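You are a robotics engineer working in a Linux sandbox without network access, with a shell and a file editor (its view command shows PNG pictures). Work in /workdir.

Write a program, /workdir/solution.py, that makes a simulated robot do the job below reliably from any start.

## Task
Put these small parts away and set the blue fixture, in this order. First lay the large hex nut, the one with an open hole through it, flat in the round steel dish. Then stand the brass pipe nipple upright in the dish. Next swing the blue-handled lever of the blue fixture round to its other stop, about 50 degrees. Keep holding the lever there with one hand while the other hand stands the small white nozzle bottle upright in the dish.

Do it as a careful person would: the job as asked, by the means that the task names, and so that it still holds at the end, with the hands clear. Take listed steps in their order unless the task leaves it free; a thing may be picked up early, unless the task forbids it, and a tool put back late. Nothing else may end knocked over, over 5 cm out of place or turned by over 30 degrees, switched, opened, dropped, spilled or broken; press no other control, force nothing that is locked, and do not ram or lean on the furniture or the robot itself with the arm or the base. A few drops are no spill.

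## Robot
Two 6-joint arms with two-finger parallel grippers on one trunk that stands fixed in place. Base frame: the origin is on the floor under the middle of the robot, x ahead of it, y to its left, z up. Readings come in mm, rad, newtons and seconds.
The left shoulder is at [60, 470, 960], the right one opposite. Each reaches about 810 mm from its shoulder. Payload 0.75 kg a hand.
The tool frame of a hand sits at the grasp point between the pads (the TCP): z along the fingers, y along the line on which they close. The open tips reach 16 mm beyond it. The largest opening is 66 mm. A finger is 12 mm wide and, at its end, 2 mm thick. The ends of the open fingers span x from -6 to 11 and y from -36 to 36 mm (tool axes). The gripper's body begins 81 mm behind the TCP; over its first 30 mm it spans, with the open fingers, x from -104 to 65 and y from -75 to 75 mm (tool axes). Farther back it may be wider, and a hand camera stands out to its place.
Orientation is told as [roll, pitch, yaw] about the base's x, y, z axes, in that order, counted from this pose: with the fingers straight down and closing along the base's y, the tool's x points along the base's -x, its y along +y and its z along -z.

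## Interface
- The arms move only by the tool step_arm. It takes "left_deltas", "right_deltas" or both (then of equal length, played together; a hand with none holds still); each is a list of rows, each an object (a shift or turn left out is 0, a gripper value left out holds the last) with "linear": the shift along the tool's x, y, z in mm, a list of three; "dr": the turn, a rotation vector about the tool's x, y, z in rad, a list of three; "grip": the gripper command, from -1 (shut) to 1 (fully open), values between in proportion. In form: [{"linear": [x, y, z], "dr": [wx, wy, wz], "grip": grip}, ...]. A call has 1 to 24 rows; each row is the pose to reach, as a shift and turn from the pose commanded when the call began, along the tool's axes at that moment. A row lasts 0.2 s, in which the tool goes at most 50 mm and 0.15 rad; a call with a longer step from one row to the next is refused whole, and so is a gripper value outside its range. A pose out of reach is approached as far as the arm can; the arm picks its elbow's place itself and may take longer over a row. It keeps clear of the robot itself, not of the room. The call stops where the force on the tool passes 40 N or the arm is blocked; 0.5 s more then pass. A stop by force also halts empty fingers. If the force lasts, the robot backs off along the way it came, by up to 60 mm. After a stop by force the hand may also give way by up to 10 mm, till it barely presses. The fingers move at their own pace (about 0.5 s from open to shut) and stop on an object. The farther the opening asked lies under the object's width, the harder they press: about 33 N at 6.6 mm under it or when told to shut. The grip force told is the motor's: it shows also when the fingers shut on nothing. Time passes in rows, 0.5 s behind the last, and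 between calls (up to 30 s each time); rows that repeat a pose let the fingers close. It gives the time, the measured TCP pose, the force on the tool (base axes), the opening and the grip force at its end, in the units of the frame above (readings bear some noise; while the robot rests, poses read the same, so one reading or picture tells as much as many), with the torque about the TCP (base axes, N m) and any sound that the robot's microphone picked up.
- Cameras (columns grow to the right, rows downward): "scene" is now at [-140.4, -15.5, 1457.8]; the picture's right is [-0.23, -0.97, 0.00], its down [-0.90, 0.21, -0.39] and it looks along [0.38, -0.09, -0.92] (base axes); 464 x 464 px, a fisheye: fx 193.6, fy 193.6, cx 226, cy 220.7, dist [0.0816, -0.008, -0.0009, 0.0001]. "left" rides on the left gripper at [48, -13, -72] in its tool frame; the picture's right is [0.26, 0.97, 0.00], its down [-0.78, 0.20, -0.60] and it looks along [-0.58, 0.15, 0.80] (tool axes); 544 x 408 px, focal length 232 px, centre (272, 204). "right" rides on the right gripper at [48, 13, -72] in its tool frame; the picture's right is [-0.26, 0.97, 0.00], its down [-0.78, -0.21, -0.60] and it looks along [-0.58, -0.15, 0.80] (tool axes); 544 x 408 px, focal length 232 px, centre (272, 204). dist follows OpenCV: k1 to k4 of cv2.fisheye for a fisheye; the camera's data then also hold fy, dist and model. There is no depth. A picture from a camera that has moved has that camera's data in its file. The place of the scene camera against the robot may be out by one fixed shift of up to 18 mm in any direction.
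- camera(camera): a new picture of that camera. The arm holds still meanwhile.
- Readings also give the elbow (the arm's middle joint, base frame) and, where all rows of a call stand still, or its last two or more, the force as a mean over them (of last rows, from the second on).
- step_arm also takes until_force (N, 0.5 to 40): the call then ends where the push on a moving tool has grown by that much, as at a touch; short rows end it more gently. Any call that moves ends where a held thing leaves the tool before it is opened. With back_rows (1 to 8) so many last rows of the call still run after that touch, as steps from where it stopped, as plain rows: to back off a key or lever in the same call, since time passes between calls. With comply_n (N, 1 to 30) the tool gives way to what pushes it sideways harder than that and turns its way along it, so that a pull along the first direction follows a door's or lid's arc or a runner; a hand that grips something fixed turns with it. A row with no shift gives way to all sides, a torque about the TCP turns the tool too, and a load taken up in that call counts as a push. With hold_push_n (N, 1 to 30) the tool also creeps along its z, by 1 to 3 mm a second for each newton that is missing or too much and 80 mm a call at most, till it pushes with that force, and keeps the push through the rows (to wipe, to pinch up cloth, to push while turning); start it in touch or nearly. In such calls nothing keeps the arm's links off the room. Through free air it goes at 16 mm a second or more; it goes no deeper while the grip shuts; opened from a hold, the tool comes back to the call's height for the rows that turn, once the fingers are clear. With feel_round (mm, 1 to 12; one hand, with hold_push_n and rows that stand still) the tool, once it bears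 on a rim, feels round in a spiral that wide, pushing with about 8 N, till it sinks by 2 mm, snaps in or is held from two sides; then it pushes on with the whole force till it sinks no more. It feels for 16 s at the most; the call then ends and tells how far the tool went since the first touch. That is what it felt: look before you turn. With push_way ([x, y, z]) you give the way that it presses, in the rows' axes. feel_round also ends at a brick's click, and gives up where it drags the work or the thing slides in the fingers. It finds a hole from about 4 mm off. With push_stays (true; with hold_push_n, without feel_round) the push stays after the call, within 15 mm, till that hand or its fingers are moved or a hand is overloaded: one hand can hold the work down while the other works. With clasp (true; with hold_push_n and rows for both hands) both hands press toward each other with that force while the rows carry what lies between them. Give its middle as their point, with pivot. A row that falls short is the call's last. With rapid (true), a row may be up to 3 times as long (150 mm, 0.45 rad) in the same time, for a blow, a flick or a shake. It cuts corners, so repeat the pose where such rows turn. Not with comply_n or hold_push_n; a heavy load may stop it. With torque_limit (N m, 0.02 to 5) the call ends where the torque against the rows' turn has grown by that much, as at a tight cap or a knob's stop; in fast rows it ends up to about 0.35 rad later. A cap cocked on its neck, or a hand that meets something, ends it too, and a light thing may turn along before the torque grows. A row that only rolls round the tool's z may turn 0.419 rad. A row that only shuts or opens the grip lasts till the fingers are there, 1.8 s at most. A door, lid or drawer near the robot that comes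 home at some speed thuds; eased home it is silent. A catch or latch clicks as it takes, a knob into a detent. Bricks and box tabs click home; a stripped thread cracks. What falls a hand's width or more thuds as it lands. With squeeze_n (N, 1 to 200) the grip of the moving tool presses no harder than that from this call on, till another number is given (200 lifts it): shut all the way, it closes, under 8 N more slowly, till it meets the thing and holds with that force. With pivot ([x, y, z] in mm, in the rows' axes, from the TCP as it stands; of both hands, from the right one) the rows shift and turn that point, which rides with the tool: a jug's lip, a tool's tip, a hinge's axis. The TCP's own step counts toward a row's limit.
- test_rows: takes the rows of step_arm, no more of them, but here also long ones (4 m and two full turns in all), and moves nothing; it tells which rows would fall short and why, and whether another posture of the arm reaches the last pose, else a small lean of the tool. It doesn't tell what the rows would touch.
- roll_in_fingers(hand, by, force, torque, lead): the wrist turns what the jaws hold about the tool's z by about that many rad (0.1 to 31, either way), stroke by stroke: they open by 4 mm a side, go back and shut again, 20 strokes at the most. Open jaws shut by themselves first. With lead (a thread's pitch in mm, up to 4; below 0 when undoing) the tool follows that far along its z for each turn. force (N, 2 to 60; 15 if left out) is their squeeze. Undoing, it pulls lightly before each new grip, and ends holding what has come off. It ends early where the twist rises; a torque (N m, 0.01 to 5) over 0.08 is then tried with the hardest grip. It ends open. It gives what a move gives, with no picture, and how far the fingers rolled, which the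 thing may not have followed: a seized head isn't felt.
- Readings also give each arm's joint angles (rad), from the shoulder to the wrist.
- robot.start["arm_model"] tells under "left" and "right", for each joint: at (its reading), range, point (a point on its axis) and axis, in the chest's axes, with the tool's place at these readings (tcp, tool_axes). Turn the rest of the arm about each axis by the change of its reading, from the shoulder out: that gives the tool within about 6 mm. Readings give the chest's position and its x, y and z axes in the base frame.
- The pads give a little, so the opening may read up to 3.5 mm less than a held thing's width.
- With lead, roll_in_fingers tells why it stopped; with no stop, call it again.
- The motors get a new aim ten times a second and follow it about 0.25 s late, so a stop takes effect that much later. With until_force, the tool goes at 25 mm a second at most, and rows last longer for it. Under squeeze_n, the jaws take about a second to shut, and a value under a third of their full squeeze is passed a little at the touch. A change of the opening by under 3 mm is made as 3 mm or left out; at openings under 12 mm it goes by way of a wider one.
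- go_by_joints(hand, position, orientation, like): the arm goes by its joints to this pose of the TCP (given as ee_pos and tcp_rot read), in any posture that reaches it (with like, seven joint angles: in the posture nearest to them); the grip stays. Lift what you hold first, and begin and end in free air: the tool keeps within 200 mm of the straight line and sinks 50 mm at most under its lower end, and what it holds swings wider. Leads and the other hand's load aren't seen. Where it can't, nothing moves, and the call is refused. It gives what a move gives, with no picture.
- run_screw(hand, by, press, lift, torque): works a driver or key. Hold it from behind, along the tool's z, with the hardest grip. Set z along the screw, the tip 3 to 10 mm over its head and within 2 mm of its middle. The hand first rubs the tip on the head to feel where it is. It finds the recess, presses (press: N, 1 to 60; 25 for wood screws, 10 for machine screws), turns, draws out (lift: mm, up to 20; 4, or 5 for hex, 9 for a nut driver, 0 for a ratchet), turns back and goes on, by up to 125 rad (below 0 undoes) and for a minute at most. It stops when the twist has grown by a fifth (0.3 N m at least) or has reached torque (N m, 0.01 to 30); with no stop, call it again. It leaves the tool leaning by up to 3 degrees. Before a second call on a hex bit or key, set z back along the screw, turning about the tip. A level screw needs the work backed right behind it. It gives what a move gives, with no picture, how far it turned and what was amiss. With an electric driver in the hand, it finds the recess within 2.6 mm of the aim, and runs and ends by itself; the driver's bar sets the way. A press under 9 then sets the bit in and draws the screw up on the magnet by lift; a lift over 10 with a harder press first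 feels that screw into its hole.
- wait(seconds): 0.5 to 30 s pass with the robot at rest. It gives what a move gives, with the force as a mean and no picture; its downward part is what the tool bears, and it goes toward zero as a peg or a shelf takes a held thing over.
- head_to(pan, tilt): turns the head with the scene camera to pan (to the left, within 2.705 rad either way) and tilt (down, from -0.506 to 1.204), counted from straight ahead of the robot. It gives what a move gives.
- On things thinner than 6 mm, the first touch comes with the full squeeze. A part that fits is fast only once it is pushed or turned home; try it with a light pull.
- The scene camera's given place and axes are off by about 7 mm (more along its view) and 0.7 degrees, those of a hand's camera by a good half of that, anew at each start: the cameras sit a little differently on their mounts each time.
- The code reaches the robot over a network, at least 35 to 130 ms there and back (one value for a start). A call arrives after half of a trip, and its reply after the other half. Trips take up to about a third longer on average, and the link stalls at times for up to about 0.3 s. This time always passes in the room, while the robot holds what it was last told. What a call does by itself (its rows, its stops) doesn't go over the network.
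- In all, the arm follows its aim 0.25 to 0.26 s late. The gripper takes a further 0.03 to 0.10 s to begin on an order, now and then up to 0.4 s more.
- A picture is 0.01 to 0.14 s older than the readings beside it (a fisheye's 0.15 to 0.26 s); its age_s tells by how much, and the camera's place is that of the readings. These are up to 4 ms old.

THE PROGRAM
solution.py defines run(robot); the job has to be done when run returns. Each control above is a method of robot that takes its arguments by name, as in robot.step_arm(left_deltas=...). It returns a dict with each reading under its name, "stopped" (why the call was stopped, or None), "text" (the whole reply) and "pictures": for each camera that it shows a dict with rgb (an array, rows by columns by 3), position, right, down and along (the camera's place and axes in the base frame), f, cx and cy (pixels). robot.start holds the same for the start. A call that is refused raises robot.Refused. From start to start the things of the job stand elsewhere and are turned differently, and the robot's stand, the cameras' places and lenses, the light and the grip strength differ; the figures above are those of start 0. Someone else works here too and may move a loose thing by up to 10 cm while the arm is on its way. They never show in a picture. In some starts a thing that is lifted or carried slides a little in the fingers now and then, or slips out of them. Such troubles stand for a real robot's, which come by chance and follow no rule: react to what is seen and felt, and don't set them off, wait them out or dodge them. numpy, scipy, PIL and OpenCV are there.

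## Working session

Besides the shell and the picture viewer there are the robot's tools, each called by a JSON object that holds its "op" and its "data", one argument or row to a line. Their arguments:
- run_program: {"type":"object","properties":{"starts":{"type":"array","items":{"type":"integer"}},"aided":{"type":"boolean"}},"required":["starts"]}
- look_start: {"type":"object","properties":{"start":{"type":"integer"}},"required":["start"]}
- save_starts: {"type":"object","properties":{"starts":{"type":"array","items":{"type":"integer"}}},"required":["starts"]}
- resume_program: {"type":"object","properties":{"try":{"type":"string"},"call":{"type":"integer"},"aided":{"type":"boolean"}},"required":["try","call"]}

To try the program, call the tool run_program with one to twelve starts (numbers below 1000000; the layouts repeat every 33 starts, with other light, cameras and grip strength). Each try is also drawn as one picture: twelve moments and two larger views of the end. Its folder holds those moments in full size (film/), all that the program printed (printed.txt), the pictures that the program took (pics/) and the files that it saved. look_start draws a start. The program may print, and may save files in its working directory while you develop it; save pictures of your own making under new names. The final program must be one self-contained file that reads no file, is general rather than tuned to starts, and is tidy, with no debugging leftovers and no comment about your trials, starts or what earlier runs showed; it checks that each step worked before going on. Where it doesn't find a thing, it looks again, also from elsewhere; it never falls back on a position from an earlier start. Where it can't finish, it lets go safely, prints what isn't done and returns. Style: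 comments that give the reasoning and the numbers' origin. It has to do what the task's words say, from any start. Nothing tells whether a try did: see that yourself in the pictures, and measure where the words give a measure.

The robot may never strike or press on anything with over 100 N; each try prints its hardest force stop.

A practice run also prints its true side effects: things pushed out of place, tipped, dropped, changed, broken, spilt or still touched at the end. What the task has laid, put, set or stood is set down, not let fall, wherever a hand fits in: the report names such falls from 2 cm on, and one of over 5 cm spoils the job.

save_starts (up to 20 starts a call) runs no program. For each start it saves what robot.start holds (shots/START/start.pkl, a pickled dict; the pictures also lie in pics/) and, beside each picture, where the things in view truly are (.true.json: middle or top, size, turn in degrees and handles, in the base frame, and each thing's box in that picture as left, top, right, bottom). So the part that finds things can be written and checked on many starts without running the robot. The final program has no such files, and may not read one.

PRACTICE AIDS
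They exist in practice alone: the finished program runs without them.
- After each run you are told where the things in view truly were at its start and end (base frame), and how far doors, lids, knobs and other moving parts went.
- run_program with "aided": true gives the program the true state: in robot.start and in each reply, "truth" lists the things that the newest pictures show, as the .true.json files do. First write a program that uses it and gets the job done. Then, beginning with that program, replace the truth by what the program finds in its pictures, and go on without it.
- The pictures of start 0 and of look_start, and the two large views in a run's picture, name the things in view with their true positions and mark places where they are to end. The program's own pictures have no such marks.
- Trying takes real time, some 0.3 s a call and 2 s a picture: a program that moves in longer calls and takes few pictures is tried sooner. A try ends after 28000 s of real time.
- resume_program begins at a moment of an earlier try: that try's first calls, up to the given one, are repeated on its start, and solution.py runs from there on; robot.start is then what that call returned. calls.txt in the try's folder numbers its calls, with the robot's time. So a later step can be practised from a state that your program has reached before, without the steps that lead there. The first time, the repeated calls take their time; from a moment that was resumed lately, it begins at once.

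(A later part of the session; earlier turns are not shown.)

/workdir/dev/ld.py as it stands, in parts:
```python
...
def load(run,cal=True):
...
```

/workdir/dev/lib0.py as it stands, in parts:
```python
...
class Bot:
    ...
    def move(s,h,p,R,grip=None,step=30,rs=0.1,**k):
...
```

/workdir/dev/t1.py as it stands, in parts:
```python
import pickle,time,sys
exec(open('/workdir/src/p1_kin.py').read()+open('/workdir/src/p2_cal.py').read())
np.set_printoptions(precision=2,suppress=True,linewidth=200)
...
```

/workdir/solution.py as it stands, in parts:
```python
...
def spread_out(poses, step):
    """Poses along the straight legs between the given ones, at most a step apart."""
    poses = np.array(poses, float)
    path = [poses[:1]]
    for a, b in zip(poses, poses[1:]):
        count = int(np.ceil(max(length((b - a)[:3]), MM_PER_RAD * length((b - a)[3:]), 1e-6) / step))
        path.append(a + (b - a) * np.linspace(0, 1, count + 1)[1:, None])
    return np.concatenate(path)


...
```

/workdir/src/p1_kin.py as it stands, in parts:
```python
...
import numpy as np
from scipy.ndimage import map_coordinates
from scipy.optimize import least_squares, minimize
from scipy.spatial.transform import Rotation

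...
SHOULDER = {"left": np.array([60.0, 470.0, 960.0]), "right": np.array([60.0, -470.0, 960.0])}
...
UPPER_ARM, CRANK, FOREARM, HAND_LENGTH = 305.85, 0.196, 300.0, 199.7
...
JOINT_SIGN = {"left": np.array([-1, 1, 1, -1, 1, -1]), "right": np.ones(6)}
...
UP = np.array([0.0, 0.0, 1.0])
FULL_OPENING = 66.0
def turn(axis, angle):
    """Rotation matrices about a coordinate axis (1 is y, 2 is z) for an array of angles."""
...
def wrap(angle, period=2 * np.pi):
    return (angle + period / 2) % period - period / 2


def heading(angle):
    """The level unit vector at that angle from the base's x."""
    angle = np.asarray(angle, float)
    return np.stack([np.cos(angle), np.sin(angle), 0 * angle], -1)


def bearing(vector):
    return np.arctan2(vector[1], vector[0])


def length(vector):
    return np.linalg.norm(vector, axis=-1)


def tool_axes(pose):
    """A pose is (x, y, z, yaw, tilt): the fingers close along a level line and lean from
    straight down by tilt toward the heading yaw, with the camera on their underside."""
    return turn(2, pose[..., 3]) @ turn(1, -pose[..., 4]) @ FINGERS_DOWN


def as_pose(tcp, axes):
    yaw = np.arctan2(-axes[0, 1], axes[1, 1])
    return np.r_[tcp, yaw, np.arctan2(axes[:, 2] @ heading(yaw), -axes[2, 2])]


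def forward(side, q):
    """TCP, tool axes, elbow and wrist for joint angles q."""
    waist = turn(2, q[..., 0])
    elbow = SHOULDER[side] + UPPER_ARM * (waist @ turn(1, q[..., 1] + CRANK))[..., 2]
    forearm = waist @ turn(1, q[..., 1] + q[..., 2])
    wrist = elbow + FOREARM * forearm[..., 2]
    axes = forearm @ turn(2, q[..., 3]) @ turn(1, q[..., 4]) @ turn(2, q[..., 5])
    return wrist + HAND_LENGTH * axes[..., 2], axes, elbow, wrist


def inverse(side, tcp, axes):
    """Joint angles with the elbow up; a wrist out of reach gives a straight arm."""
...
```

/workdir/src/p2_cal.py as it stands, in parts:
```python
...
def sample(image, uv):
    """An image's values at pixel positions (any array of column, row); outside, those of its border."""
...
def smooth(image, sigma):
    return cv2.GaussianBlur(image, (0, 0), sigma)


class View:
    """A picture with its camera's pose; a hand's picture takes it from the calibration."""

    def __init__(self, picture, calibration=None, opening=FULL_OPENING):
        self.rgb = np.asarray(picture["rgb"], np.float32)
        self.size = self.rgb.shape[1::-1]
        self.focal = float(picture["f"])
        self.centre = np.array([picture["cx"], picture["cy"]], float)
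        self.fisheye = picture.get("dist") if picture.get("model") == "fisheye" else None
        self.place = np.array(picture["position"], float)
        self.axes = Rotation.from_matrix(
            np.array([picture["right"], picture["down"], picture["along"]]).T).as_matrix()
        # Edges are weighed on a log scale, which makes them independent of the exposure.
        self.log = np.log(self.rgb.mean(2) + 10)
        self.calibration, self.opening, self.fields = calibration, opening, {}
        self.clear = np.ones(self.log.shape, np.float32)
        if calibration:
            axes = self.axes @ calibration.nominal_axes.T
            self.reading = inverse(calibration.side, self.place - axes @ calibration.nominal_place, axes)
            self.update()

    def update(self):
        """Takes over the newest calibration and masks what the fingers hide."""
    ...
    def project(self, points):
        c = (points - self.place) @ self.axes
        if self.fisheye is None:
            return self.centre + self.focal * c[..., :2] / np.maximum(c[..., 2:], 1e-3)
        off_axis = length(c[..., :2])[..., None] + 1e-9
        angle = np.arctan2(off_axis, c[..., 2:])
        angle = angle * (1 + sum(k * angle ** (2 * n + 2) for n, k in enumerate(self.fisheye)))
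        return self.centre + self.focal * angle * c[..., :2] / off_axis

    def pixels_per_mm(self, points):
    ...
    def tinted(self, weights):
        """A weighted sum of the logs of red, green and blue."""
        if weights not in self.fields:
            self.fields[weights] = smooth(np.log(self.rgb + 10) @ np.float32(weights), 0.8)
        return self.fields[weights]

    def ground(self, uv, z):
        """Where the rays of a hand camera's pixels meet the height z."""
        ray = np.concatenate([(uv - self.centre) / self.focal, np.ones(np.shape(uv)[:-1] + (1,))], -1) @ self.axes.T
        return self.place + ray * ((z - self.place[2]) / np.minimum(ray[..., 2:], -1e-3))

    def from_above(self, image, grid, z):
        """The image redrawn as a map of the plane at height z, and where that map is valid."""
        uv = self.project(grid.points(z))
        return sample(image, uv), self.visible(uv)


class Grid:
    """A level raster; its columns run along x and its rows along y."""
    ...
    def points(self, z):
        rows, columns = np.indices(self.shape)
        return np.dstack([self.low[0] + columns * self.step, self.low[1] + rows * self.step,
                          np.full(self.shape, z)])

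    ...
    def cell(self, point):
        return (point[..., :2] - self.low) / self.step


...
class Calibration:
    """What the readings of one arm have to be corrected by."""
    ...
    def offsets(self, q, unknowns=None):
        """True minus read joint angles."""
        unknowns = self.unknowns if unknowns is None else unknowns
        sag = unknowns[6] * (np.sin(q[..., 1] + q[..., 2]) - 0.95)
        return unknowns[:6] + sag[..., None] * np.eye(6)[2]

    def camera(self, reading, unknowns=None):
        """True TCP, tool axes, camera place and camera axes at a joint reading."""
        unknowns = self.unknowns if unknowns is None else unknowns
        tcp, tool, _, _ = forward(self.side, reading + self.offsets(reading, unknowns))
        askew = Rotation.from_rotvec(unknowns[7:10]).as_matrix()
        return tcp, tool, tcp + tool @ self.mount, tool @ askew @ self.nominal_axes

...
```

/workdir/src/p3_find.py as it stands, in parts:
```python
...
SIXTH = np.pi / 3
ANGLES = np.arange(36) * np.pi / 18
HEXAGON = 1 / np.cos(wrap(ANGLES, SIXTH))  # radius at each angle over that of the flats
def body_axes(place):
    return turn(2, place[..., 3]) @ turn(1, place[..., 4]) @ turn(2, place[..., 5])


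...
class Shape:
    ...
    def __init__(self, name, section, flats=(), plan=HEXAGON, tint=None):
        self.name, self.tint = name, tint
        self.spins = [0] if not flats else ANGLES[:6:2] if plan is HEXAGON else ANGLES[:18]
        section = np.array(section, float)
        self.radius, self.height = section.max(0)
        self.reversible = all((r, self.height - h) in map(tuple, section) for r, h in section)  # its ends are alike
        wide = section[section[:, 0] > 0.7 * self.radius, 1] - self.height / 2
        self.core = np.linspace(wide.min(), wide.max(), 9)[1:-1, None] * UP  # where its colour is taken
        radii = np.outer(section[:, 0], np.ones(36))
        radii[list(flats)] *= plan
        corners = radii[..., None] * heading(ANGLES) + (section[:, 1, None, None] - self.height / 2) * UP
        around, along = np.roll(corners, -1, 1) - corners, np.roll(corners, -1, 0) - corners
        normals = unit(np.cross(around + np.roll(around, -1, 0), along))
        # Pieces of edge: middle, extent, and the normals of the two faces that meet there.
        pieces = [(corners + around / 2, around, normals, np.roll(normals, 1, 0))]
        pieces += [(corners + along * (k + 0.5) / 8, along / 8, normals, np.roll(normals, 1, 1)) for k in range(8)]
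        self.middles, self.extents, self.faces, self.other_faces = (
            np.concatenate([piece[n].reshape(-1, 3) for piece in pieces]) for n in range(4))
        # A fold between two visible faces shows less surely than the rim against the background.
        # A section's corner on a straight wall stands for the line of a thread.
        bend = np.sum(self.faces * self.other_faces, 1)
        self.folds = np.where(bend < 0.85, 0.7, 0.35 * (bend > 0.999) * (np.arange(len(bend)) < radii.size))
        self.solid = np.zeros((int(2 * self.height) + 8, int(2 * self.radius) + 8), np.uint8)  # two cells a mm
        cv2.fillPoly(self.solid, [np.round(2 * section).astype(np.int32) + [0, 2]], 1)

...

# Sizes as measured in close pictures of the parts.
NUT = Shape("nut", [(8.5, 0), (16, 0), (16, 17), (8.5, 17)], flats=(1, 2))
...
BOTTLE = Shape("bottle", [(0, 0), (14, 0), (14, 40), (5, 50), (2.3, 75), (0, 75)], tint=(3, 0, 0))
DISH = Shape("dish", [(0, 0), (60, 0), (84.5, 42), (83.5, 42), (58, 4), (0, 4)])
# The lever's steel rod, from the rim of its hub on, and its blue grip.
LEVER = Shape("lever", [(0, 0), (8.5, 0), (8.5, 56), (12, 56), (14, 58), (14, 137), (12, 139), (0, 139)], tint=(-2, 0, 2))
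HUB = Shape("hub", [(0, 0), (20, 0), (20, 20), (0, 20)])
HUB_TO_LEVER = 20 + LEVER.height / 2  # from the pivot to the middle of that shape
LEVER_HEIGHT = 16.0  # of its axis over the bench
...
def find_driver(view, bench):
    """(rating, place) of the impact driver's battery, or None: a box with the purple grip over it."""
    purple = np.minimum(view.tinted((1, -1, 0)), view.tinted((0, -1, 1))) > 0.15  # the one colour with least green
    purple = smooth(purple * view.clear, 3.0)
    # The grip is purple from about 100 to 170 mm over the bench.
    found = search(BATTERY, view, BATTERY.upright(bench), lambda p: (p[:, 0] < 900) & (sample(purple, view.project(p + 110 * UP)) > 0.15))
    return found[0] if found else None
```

```bash
cd /workdir; python3 - <<'E'
import re
s=open('src/p1_kin.py').read()
s=s.replace("from scipy.ndimage import map_coordinates\nfrom scipy.optimize import least_squares, minimize\n","from scipy.optimize import least_squares\n")
s=s.replace("return np.arctan2(vector[1], vector[0])","return np.arctan2(vector[..., 1], vector[..., 0])")
s=s.replace('''def forward(side, q):''','''def raised(pose, height):
    return pose + np.array([0, 0, height, 0, 0])


def backed_off(pose, distance):
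    """The pose drawn back along its own fingers."""
    return np.concatenate([pose[..., :3] - distance * tool_axes(pose)[..., 2], pose[..., 3:]], -1)


def unwound(side, pose):
    """The pose with its yaw within half a turn of the arm's own heading, as the wrist can take it."""
    ahead = bearing(pose[..., :3] - SHOULDER[side])
    return np.concatenate([pose[..., :3], (ahead + wrap(pose[..., 3] - ahead))[..., None], pose[..., 4:]], -1)


def forward(side, q):''')
open('src/p1_kin.py','w').write(s)

s=open('src/p2_cal.py').read()
s=s.replace('''    """A picture with its camera's pose; a hand's picture takes it from the calibration."""

    def __init__(self, picture, calibration=None, opening=FULL_OPENING):''','''    """A picture of a hand's camera, with that camera's pose as the calibration gives it."""

    def __init__(self, picture, calibration, opening):''')
s=s.replace('''        self.fisheye = picture.get("dist") if picture.get("model") == "fisheye" else None
        self.place = np.array(picture["position"], float)
        self.axes = Rotation.from_matrix(
            np.array([picture["right"], picture["down"], picture["along"]]).T).as_matrix()
''','')
s=s.replace('''        if calibration:
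            axes = self.axes @ calibration.nominal_axes.T
            self.reading = inverse(calibration.side, self.place - axes @ calibration.nominal_place, axes)
            self.update()
''','''        told = Rotation.from_matrix(np.transpose([picture["right"], picture["down"], picture["along"]])).as_matrix()
        tool = told @ calibration.nominal_axes.T
        self.reading = inverse(calibration.side, picture["position"] - tool @ calibration.nominal_place, tool)
        self.update()
''')
s=s.replace('''        if self.fisheye is None:
            return self.centre + self.focal * c[..., :2] / np.maximum(c[..., 2:], 1e-3)
        off_axis = length(c[..., :2])[..., None] + 1e-9
        angle = np.arctan2(off_axis, c[..., 2:])
        angle = angle * (1 + sum(k * angle ** (2 * n + 2) for n, k in enumerate(self.fisheye)))
        return self.centre + self.focal * angle * c[..., :2] / off_axis
''','''        return self.centre + self.focal * c[..., :2] / np.maximum(c[..., 2:], 1e-3)
''')
s=s.replace("Where the rays of a hand camera's pixels meet","Where the pixels' rays meet")
open('src/p2_cal.py','w').write(s)

s=open('src/p3_find.py').read()
a=s.index("# Sizes as measured in close pictures"); b=s.index("DISH = Shape")
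s=s[:a]+'''class Part(Shape):
    """A thing to be put away. `grips` lists where the pads' middle may go: (height on the part,
    its width there, whether that is across flats). `squeeze` limits the grip force (N)."""

    def __init__(self, name, section, grips, squeeze=200, **looks):
        super().__init__(name, section, **looks)
        self.grips, self.squeeze = grips, squeeze


# Sizes as measured in close pictures of the parts. The grips leave the fingertips 6 mm over the floor.
NUT = Part("nut", [(8.5, 0), (16, 0), (16, 17), (8.5, 17)], [(14, 32, True)], flats=(1, 2))
NIPPLE = Part("nipple", [(0, 0), (8.5, 0), (10, 2), (10, 4.5), (10, 9), (10, 13.5), (10, 18.5), (13.5, 18.5), (13.5, 27.5),
                         (10, 27.5), (10, 32.5), (10, 37), (10, 41.5), (10, 44), (8.5, 46), (0, 46)],
              [(23, 27, True), (39, 20, False)], flats=(7, 8), tint=(6, 0, -6))
# A plastic bottle with a nozzle is held lightly, so that nothing is squeezed out.
BOTTLE = Part("bottle", [(0, 0), (14, 0), (14, 40), (5, 50), (2.3, 75), (0, 75)], [(31, 28, False)], 15, tint=(3, 0, 0))
'''+s[b:]
s=s.replace("HUB_TO_LEVER = 20 + LEVER.height / 2  # from the pivot to the middle of that shape","HUB_TO_LEVER = 93.0  # from the pivot to the middle of that shape")
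s=s.replace('''    purple = np.minimum(view.tinted((1, -1, 0)), view.tinted((0, -1, 1))) > 0.15  # the one colour with least green
    purple = smooth(purple * view.clear, 3.0)''','''    # Purple is the one colour with less green than red and blue; the median takes out the colour cast.
    red, blue = (tint - np.median(tint) for tint in (view.tinted((1, -1, 0)), view.tinted((0, -1, 1))))
    purple = smooth((np.minimum(red, blue) > 0.15) * view.clear, 3.0)''')
s=s.replace('''        self.reversible =''','''        self.reach = self.radius * (HEXAGON.max() if flats else 1)  # out to the corners
        self.reversible =''')
open('src/p3_find.py','w').write(s+"\n\n\n")
E
cat > src/p4_room.py <<'E'
# --------------------------------------------------------------------------------------
# Planning. The hand and forearm are a set of balls; a pose costs the more, the nearer they
# come to anything and the nearer the joints come to their limits.
# --------------------------------------------------------------------------------------

PAD = np.array([3.0, 0.0, 9.0])  # the spot on the pads that is brought to the part (tool frame)
# Balls (x, y, z, radius) in the tool frame, from the gripper's given spans and from pictures of it.
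# A finger's y counts from its inner face.
FINGER_BALLS = np.array([[0, 1, 14, 2], [8, 1, 14, 2], [-2, 4, 3, 4], [8, 4, 3, 4], [-5, 5, -8, 5], [9, 5, -8, 5],
                         [-10, 9, -26, 8], [11, 9, -26, 8], [-18, 14, -50, 12], [14, 14, -50, 12.0]])
BODY_BALLS = np.array([[x, y, -96, 17] for x in (-25, 10) for y in (-60, -30, 0, 30, 60)]  # the fingers' rail
                      + [[55, y, -80, 14] for y in (-25, -2)]  # the camera
                      + [[-82, y, -112, 28] for y in (-15, 15)]  # the bracket opposite it
                      + [[0, 0, z, 45.0] for z in (-145, -190)])  # the wrist
FOREARM_RADIUS = 42.0
BLOCKED = 100.0  # the cost of reaching 1 mm into something, or beyond the arm's range

# The fixture's blocks: x, y from the lever's pivot and top over the bench, with the lever at rest
# pointing to LEVER_REST. They are its top plate and body, its base, its side plate and three bolts.
LEVER_REST = np.radians(-48)
FIXTURE = [((-190, -75), (125, 335), 85), ((-190, 3), (125, 370), 65), ((-140, -13), (-100, 125), 45)]
FIXTURE += [((x - 35, x + 35), (y - 35, y + 35), 144) for x, y in ((-40, 311), (-27, 129), (-76, -48))]
# The impact driver about its battery's middle: foot, grip and head, as half length, half width, bottom and top.
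DRIVER = [(62, 41, 0, 85), (45, 22, 85, 188), (88, 36, 188, 261)]
DISH_FLOOR, DISH_FLAT = 4.0, 58.0  # height and radius of its flat floor
CLUTTER_HEIGHT = 33.0  # the tools and fittings that lie about are no higher than a hammer's head
CLUTTER_GRID = Grid((200, -300), (940, 760), 2.0)
MM_PER_RAD = 350.0  # weighs turns against shifts


def spread_out(poses, step):
    """Poses along the straight legs between the given ones, at most a step apart."""
    poses = np.array(poses, float)
    path = [poses[:1]]
    for a, b in zip(poses, poses[1:]):
        count = int(np.ceil(max(length((b - a)[:3]), MM_PER_RAD * length((b - a)[3:]), 1e-6) / step))
        path.append(a + (b - a) * np.linspace(0, 1, count + 1)[1:, None])
    return np.concatenate(path)


def beyond(*excesses):
    """Signed distance from a body, given by how far a point lies beyond each of its square faces."""
    excesses = np.array(excesses)
    return np.sqrt((np.maximum(excesses, 0) ** 2).sum(0)) + np.minimum(excesses.max(0), 0)


def over(value, limit):
    return np.maximum(value - limit, 0)


def is_upright(place):
    return abs(np.sin(place[4])) < 0.3


class Hold:
    """How a part sits in the fingers, given the hand's pose and the part's place at one moment."""

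    def __init__(self, part, width, pose, place):
        self.part, self.width = part, width
        tool = tool_axes(pose)
        self.offset = (place[:3] - pose[:3]) @ tool
        axes = tool.T @ body_axes(place)
        self.slant = np.arctan2(-axes[0, 2], -axes[2, 2])  # the tool's tilt at which the part is upright
        self.spin = np.arctan2(axes[1, 0], axes[1, 1])
        rims = [part.reach * heading(ANGLES[::6]) + end * part.height / 2 * UP for end in (-1, 0, 1)]
        self.balls = np.c_[self.offset + np.concatenate(rims) @ axes.T, np.zeros(18)]

    def place(self, pose):
        return np.r_[pose[:3] + tool_axes(pose) @ self.offset, pose[3], self.slant - pose[4], self.spin]

    def poses(self, floors, yaws, lean=0.0):
        """The hand's poses that rest the part on points of a floor, upright or leaning that much."""
        poses = np.c_[floors, yaws, np.full(len(floors), self.slant - lean)]
        poses[:, 2] += self.part.radius if lean else self.part.height / 2
        poses[:, :3] -= tool_axes(poses) @ self.offset
        return unwound("left", poses)

    @property
    def release_opening(self):
        return self.width + 15  # clears the part despite the arm's play of some 3 mm, yet not the dish's wall


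class Room:
    """What the left arm has to keep clear of, in the frame in which its own camera sees it."""

    def __init__(self, calibration):
        self.calibration = calibration
        self.blocks = []  # (middle, yaw, half sizes)
        self.things = {}  # the dish and the parts: shape to its place as last seen
        self.roughness = np.full(CLUTTER_GRID.shape, 9, np.float32)
        self.clutter_gaps = {}

    @property
    def bench(self):
        return self.calibration.bench

    def add_block(self, origin, yaw, xs, ys, zs):
        middle, half = np.mean([xs, ys, zs], 1), np.ptp([xs, ys, zs], axis=1) / 2
        self.blocks.append((np.r_[origin[:2], self.bench] + turn(2, yaw) @ middle, yaw, half))

    def add_fixture(self, pivot, azimuth):
        for xs, ys, top in FIXTURE:
            self.add_block(pivot, azimuth - LEVER_REST, xs, ys, (-50, top))

    def add_driver(self, place):
        for x, y, bottom, top in DRIVER:
            self.add_block(place, place[3] + place[5], (-x, x), (-y, y), (bottom, top))
        # Left of the driver stands a tall gearbox, and nothing is needed from there.
        self.add_block(place, 0.0, (-330, 330), (130, 700), (0, 300))

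    def map_clutter(self, view):
        """Bare bench is evenly bright within 18 mm; a spot that any picture shows so is bare."""
        image, valid = view.from_above(smooth(view.log, 0.8), CLUTTER_GRID, self.bench + 6)
        valid &= length(CLUTTER_GRID.points(0)[..., :2] - view.place[:2]) < 2.6 * (view.place[2] - self.bench)
        window = np.ones((9, 9), np.uint8)
        span = cv2.morphologyEx(smooth(image, 1.0), cv2.MORPH_GRADIENT, window)
        self.roughness = np.where(cv2.erode(valid.astype(np.uint8), window), np.minimum(self.roughness, span), self.roughness)

    def clutter_gap(self):
        """A map of the level distance from the nearest clutter, the known things left out."""
        bare = (self.roughness < 0.42).astype(np.uint8)  # bare bench spans under 0.3, things over 0.45
        for shape, place in self.things.items():
            for end in (-1, 0, 1):
                point = place[:3] + end * shape.height / 2 * body_axes(place)[:, 2]
                cv2.circle(bare, CLUTTER_GRID.cell(point).round().astype(int).tolist(), int((shape.reach + 16) / CLUTTER_GRID.step), 1, -1)
        inside, outside = (cv2.distanceTransform(mask, cv2.DIST_L2, 3) for mask in (1 - bare, bare))
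        return (outside - inside) * CLUTTER_GRID.step + 4  # the window has widened all things

    def gaps(self, points, ignore=None):
        """Signed distances of points from the nearest known solid."""
        gaps = points[..., 2] - self.bench
        for middle, yaw, half in self.blocks:
            gaps = np.minimum(gaps, beyond(*np.moveaxis(np.abs((points - middle) @ turn(2, yaw)) - half, -1, 0)))
        for shape, place in self.things.items():
            if shape is not ignore:
                x, y, z = np.moveaxis((points - place[:3]) @ body_axes(place), -1, 0)
                radius = np.hypot(x, y)
                gap = beyond(radius - shape.reach, np.abs(z) - shape.height / 2)
                if shape is DISH:  # hollow above its floor and its wall, which rises by 3 in 2
                    depth = z + DISH.height / 2 - DISH_FLOOR
                    gap = np.maximum(gap, np.minimum(depth, (2 * depth - 3 * (radius - DISH_FLAT)) / 3.6))
                gaps = np.minimum(gaps, gap)
        return gaps

    def cost(self, poses, opening, hold=None, ignore=None):
        """The cost of each pose. Clutter is only guessed at, so it never blocks one."""
        axes = tool_axes(poses)
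        q = inverse("left", poses[:, :3], axes)
        _, _, elbow, wrist = forward("left", q)
        finger = FINGER_BALLS + [0, opening / 2, 0, 0]
        balls = np.concatenate([finger, finger * [1, -1, 1, 1], BODY_BALLS] + ([hold.balls] if hold else []))
        forearm = wrist[:, None] + (elbow - wrist)[:, None] * np.linspace(0, 0.8, 5)[:, None]
        centres = np.concatenate([poses[:, None, :3] + balls[:, :3] @ np.swapaxes(axes, -1, -2), forearm], 1)
        radii = np.r_[balls[:, 3], [FOREARM_RADIUS] * 5]
        # The farther from the fingertips, the less surely a ball's place is known.
        wanted = np.r_[np.clip(12 - 0.12 * balls[:, 2], 10, 35), [35] * 5]
        gaps = self.gaps(centres, hold.part if hold else ignore) - radii
        clutter = beyond(sample(self.clutter_gap(), CLUTTER_GRID.cell(centres)), centres[..., 2] - self.bench - CLUTTER_HEIGHT) - radii
        cost = 10 * (over(1, gaps / wanted) ** 2).sum(1) + 3 * (np.minimum(over(1, clutter / wanted), 2) ** 2).sum(1)
        # The wrist reaches 606 mm with the arm straight; near that, and with the wrist straight, the joints race.
        reach = length(poses[:, :3] - HAND_LENGTH * axes[..., 2] - SHOULDER["left"])
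        roll, pitch, spin = np.abs(q[:, 3:].T)
        cost += (over(reach, 570) / 10) ** 2 + 20 * over(0.6, pitch) ** 2
        excess = (over(0, gaps.min(1)) + over(reach, 597) + over(170, length((wrist - SHOULDER["left"])[:, :2]))
                  + 100 * (over(0.25, pitch) + over(pitch, 2.1) + over(roll, 2.0) + over(spin, 2.9)))
        return cost + BLOCKED * (excess + (excess > 0))

    @staticmethod
    def awkwardness(poses):
        """The calibration holds best with the hand pointing down and a little ahead of the arm."""
        return 4 * (poses[:, 4] - 0.2) ** 2 + wrap(poses[:, 3] - bearing(poses[:, :3] - SHOULDER["left"])) ** 2

    def route(self, start, goal, opening, hold=None):
        """The cheapest way by two corners, each above its end or drawn in to the shoulder; None if all are blocked."""
        def corners(end):
            inward = np.r_[-heading(bearing(end[:3] - SHOULDER["left"])), 0, 0]
            return [raised(end, lift) + pull * inward for lift in (0, 25, 50, 90, 150) for pull in (0, 60, 140)]

        limit = max(self.cost(start[None], opening, hold)[0], BLOCKED) + BLOCKED / 2

        def price(a, b):
            costs = self.cost(spread_out([a, b], 15.0), opening, hold)
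            return costs[1:].sum() + 0.5 * len(costs) if costs.max() < limit else np.inf

        firsts, lasts = [(price(start, c), c) for c in corners(start)], [(price(c, goal), c) for c in corners(goal)]
        # The middle leg costs at least its length, so most pairs need not be worked out.
        pairs = sorted(((a + b + length((first - last)[:3]) / 30, a + b, first, last)
                        for (a, first), (b, last) in itertools.product(firsts, lasts)), key=lambda pair: pair[0])
        best, way = np.inf, None
        for bound, ends, first, last in pairs:
            if bound >= best:
                break
            total = ends + price(first, last)
            if total < best:
                best, way = total, [first, last, goal]
        return way

    def vantage(self, point, distance, opening, hold=None):
        """A free pose whose fingers point at a place, which is then in the clear part of the picture; or None."""
        ahead = bearing(point[:3] - SHOULDER["left"])
        options = np.array(list(itertools.product(ahead + np.linspace(-1.2, 1.2, 9), np.linspace(0, 1, 11), (1, 1.25, 1.5))))
        poses = np.c_[np.tile(point[:3], (len(options), 1)), options[:, :2]]
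        poses = backed_off(poses, distance * options[:, 2:])
        cost = self.cost(poses, opening, hold) + self.awkwardness(poses) + 8 * (options[:, 2] - 1)
        return poses[cost.argmin()] if cost.min() < BLOCKED else None

    def dish_spots(self, part):
        """Points of the dish's floor where a part may stand, and what each costs."""
        dish = self.things[DISH]
        away = bearing(dish[:3] - SHOULDER["left"])
        radii, angles = np.array(list(itertools.product((12, 22, 32), ANGLES[::3]))).T
        spots = dish[:3] + (DISH_FLOOR - DISH.height / 2) * UP + radii[:, None] * heading(away + angles)
        # Three parts fit on a ring; the later ones get the side that the hand comes from, so it need not reach over.
        wish = heading(away + {NUT: 1, NIPPLE: -1, BOTTLE: 3}[part] * SIXTH) * 30
        cost = (length((spots - dish[:3] - wish)[:, :2]) / 15) ** 2
        for other, place in self.things.items():
            if other not in (DISH, part):
                gap = length((spots - place[:3])[:, :2]) - part.reach - (other.reach if is_upright(place) else other.height / 2)
                cost += (over(20, gap) / 4) ** 2 + BLOCKED * (gap < 6)
        return spots, cost

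    def bench_spots(self, part):
        """Bare points of the bench within easy reach, where a part may be put down for a new grip."""
        spots = CLUTTER_GRID.points(self.bench)[::15, ::15].reshape(-1, 3)
        room = np.minimum(sample(self.clutter_gap(), CLUTTER_GRID.cell(spots)), self.gaps(spots + 30 * UP, part) + 100 * (self.gaps(spots + 30 * UP, part) > 29.9))
        cost = (over(90, room) / 12) ** 2 + BLOCKED * (room < 40) + ((length(spots - SHOULDER["left"]) - 480) / 40) ** 2 + over(380, spots[:, 0])
        best = np.argsort(cost)[:12]
        return spots[best], cost[best]

    def release(self, hold, in_dish, lean=0.0):
        """(cost, pose) of the best way to put a held part down, in the dish or on the bench."""
        spots, spot_cost = self.dish_spots(hold.part) if in_dish else self.bench_spots(hold.part)
        index, turns = np.array(list(itertools.product(range(len(spots)), range(-6, 7)))).T
        poses = hold.poses(spots[index], bearing(spots[index] - SHOULDER["left"]) + turns * np.pi / 12, lean)
        cost = spot_cost[index] + self.awkwardness(poses) + self.cost(poses, hold.release_opening, ignore=hold.part)
        if lean:  # it can be stood up later if its top points to the robot's side
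            cost += 5 * (1 + np.sign(lean) * np.cos(turns * np.pi / 12))
        best = np.argsort(cost)[:30]
        cost = cost[best] + sum(0.5 * self.cost(way, hold.release_opening, ignore=hold.part)
                                for way in (raised(poses[best], 40), backed_off(poses[best], 40)))
        return cost.min(), poses[best[cost.argmin()]]

    def disposal(self, hold):
        """(cost, pose, whether in the dish) for a held part: into the dish if the hand fits in so, else
        upright on the bench, else at least laid there so that it can be stood up."""
        options = [(0, True, 0.0), (BLOCKED, False, 0.0)]
        if abs(hold.slant) > 0.6:
            options.append((2 * BLOCKED, False, np.sign(hold.slant) * np.pi / 2))
        for extra, in_dish, lean in options:
            cost, pose = self.release(hold, in_dish, lean)
            if cost < BLOCKED:
                return cost + extra, pose, in_dish
        return np.inf, None, False

    def grasp(self, part, place, opening):
        """(pose, hold) of the best grasp, with a view to putting the part down afterwards; or None."""
        axis, choices = body_axes(place)[:, 2], []
        for (height, width, flats), tilt, end in itertools.product(part.grips, np.linspace(-0.8, 1.0, 19), (1, -1)):
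            if is_upright(place):
                if end < 0:
                    continue
                # A hex that is taken a little askew turns between the pads.
                askew = np.repeat([0, -0.2, 0.2], 6) if flats else np.zeros(24)
                yaws = place[3] + place[5] + SIXTH / 2 + askew + np.arange(len(askew)) * (SIXTH if flats else SIXTH / 4)
                turned = place
            else:
                if end < 0 and not part.reversible:
                    continue
                askew, yaws = np.zeros(2), bearing(axis) + np.array([0, np.pi])
                turned = place if end > 0 else np.r_[place[:3], place[3] + np.pi, np.pi - place[4], place[5]]
            poses = np.c_[np.tile(place[:3] + end * (height - part.height / 2) * axis, (len(yaws), 1)), yaws, np.full(len(yaws), tilt)]
            poses[:, :3] -= tool_axes(poses) @ PAD
            poses = unwound("left", poses)
            cost = (self.awkwardness(poses) + 60 * askew ** 2 + self.cost(poses, opening, ignore=part)
                    + sum(0.5 * self.cost(way, opening, ignore=part) for way in (backed_off(poses, 45), backed_off(poses, 110), raised(poses, 15))))
            for k in np.argsort(cost)[:1 if is_upright(place) else 2]:
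                choices.append((cost[k], poses[k], Hold(part, width, poses[k], turned)))
        best, chosen = np.inf, None
        for cost, pose, hold in sorted(choices, key=lambda choice: choice[0]):
            if cost >= min(best, 2 * BLOCKED):
                break
            cost += self.disposal(hold)[0]
            if cost < best:
                best, chosen = cost, (pose, hold)
        return chosen


E
cat > src/p5_arm.py <<'E'
# --------------------------------------------------------------------------------------
# Moving an arm. Poses are true ones; the calibration and the joints' friction are allowed for.
# --------------------------------------------------------------------------------------

FAST, CARRY, SLOW = 32.0, 20.0, 6.0  # mm a row of 0.2 s


class Arm:
    def __init__(self, robot, side):
        self.robot, self.side = robot, side
        self.calibration = Calibration(side)
        self.take(robot.start)
        self.command = self.reading.copy()
        self.lead = np.zeros(6)  # command minus reading, midway between a joint's two ways of moving

    def take(self, reply):
        self.reading = np.array(reply[self.side + "_joint angles"])[[0, 1, 3, 4, 5, 6]] * JOINT_SIGN[self.side]
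        self.opening = reply[self.side + "_width"]

    @property
    def pose(self):
        joints = self.reading + self.calibration.offsets(self.reading)
        return unwound(self.side, as_pose(*forward(self.side, joints)[:2]))

    def look(self):
        return View(self.robot.camera(camera=self.side)["pictures"][self.side], self.calibration, self.opening)

    def readings_at(self, poses):
        q = inverse(self.side, poses[:, :3], tool_axes(poses))
        return q - self.calibration.offsets(q)

    def friction(self, q):
        """How far each joint trails its command while it moves; the shoulder's grows with its load."""
        band = np.tile([0.003, 0.0, 0.008, 0.006, 0.005, 0.006], (len(q), 1))
        band[:, 1] = 0.010 + 0.011 * length((forward(self.side, q)[3] - SHOULDER[self.side])[:, :2]) / 550
        return band

    def follow(self, poses, step, opening=None):
        """Goes through the poses in straight legs. False if the robot stopped the move."""
        path = spread_out([self.pose, *poses], step)
        if step > SLOW:  # the last row is split, so that the arm does not swing past its aim
            path = np.r_[path[:-1], path[-2] + (path[-1] - path[-2]) * np.array([[0.55], [0.85], [1.0]])]
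        q = self.readings_at(path)
        q += (self.reading - q[0]) * np.linspace(1, 0, len(q))[:, None]
        band = self.friction(q)
        # Each joint is commanded ahead by its friction, in the way in which it is to move.
        way = np.clip((self.command - self.reading - self.lead) / band[0], -1, 1)
        turned_at, commands = q[0], []
        for target, width in zip(q[1:], band[1:]):
            moves = np.abs(target - turned_at) > 0.0015
            way = np.where(moves, np.sign(target - turned_at), way)
            turned_at = np.where(moves, target, turned_at)
            commands.append(target + self.lead + way * width)
        before = self.reading
        if not self.send(commands, opening):
            return False
        # What is left over is the arm's sag. It changes slowly; a sudden change is more likely a touch.
        trail = self.command - self.reading
        moved = (np.abs(way) == 1) & (np.abs(self.reading - before) > 0.003)
        lead = np.where(moved, trail - way * band[-1], np.clip(self.lead, trail - band[-1], trail + band[-1]))
        self.lead += np.clip(lead - self.lead, -0.012, 0.012)
        return True

    def push(self, poses):
        """Adds the way from the first pose through the others to the command, wherever the arm
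        has got to. That keeps the joints' friction as it is, and is meant for moves in touch."""
        q = self.readings_at(spread_out(poses, SLOW))
        return self.send(self.command + q[1:] - q[0])

    def relax(self):
        """Takes all strain out of the joints."""
        return self.send([self.reading + self.lead])

    def send(self, commands, opening=None, **options):
        """Plays joint commands as step_arm rows."""
        queue = []
        for a, b in zip([self.command, *commands], commands):
            (p, axes, _, _), (p_next, axes_next, _, _) = forward(self.side, a), forward(self.side, b)
            angle = Rotation.from_matrix(axes.T @ axes_next).magnitude()
            count = int(max(length(p_next - p) / 44, angle / 0.11)) + 1  # within a row's 50 mm and 0.15 rad
            queue += [a + (b - a) * (k + 1) / count for k in range(count)]
        for start in range(0, len(queue), 24):
            chunk = np.array(queue[start:start + 24])
            origin, axes, _, _ = forward(self.side, self.command)
            tcps, aims, _, _ = forward(self.side, chunk)
            turns = Rotation.from_matrix(axes.T @ aims).as_rotvec()
            rows = [{"linear": shift.tolist(), "dr": dr.tolist()} for shift, dr in zip((tcps - origin) @ axes, turns)]
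            if opening is not None:
                rows[0]["grip"] = float(np.clip(2 * opening / FULL_OPENING - 1, -1, 1))
            reply = self.robot.step_arm(**{self.side + "_deltas": rows}, **options)
            self.take(reply)
            self.command = chunk[-1]
            if reply["stopped"]:  # the robot has dropped the old command
                self.command, self.lead = self.reading.copy(), np.zeros(6)
                return False
        return True

    def settle(self, pose, within=2.0):
        """Corrects what friction has left of the way to a pose; returns the distance that remains."""
        for _ in range(3):
            if not within < length((self.pose - pose)[:3]) < 10:  # farther off, something is in the way
                break
            self.follow([pose], SLOW)
        return length((self.pose - pose)[:3])

    def grip(self, opening, squeeze=200):
        """Opens or shuts to a width, and waits till the fingers are there."""
        return self.send([self.command] * 4, opening, squeeze_n=squeeze)


E
```

```text
(no output)
```

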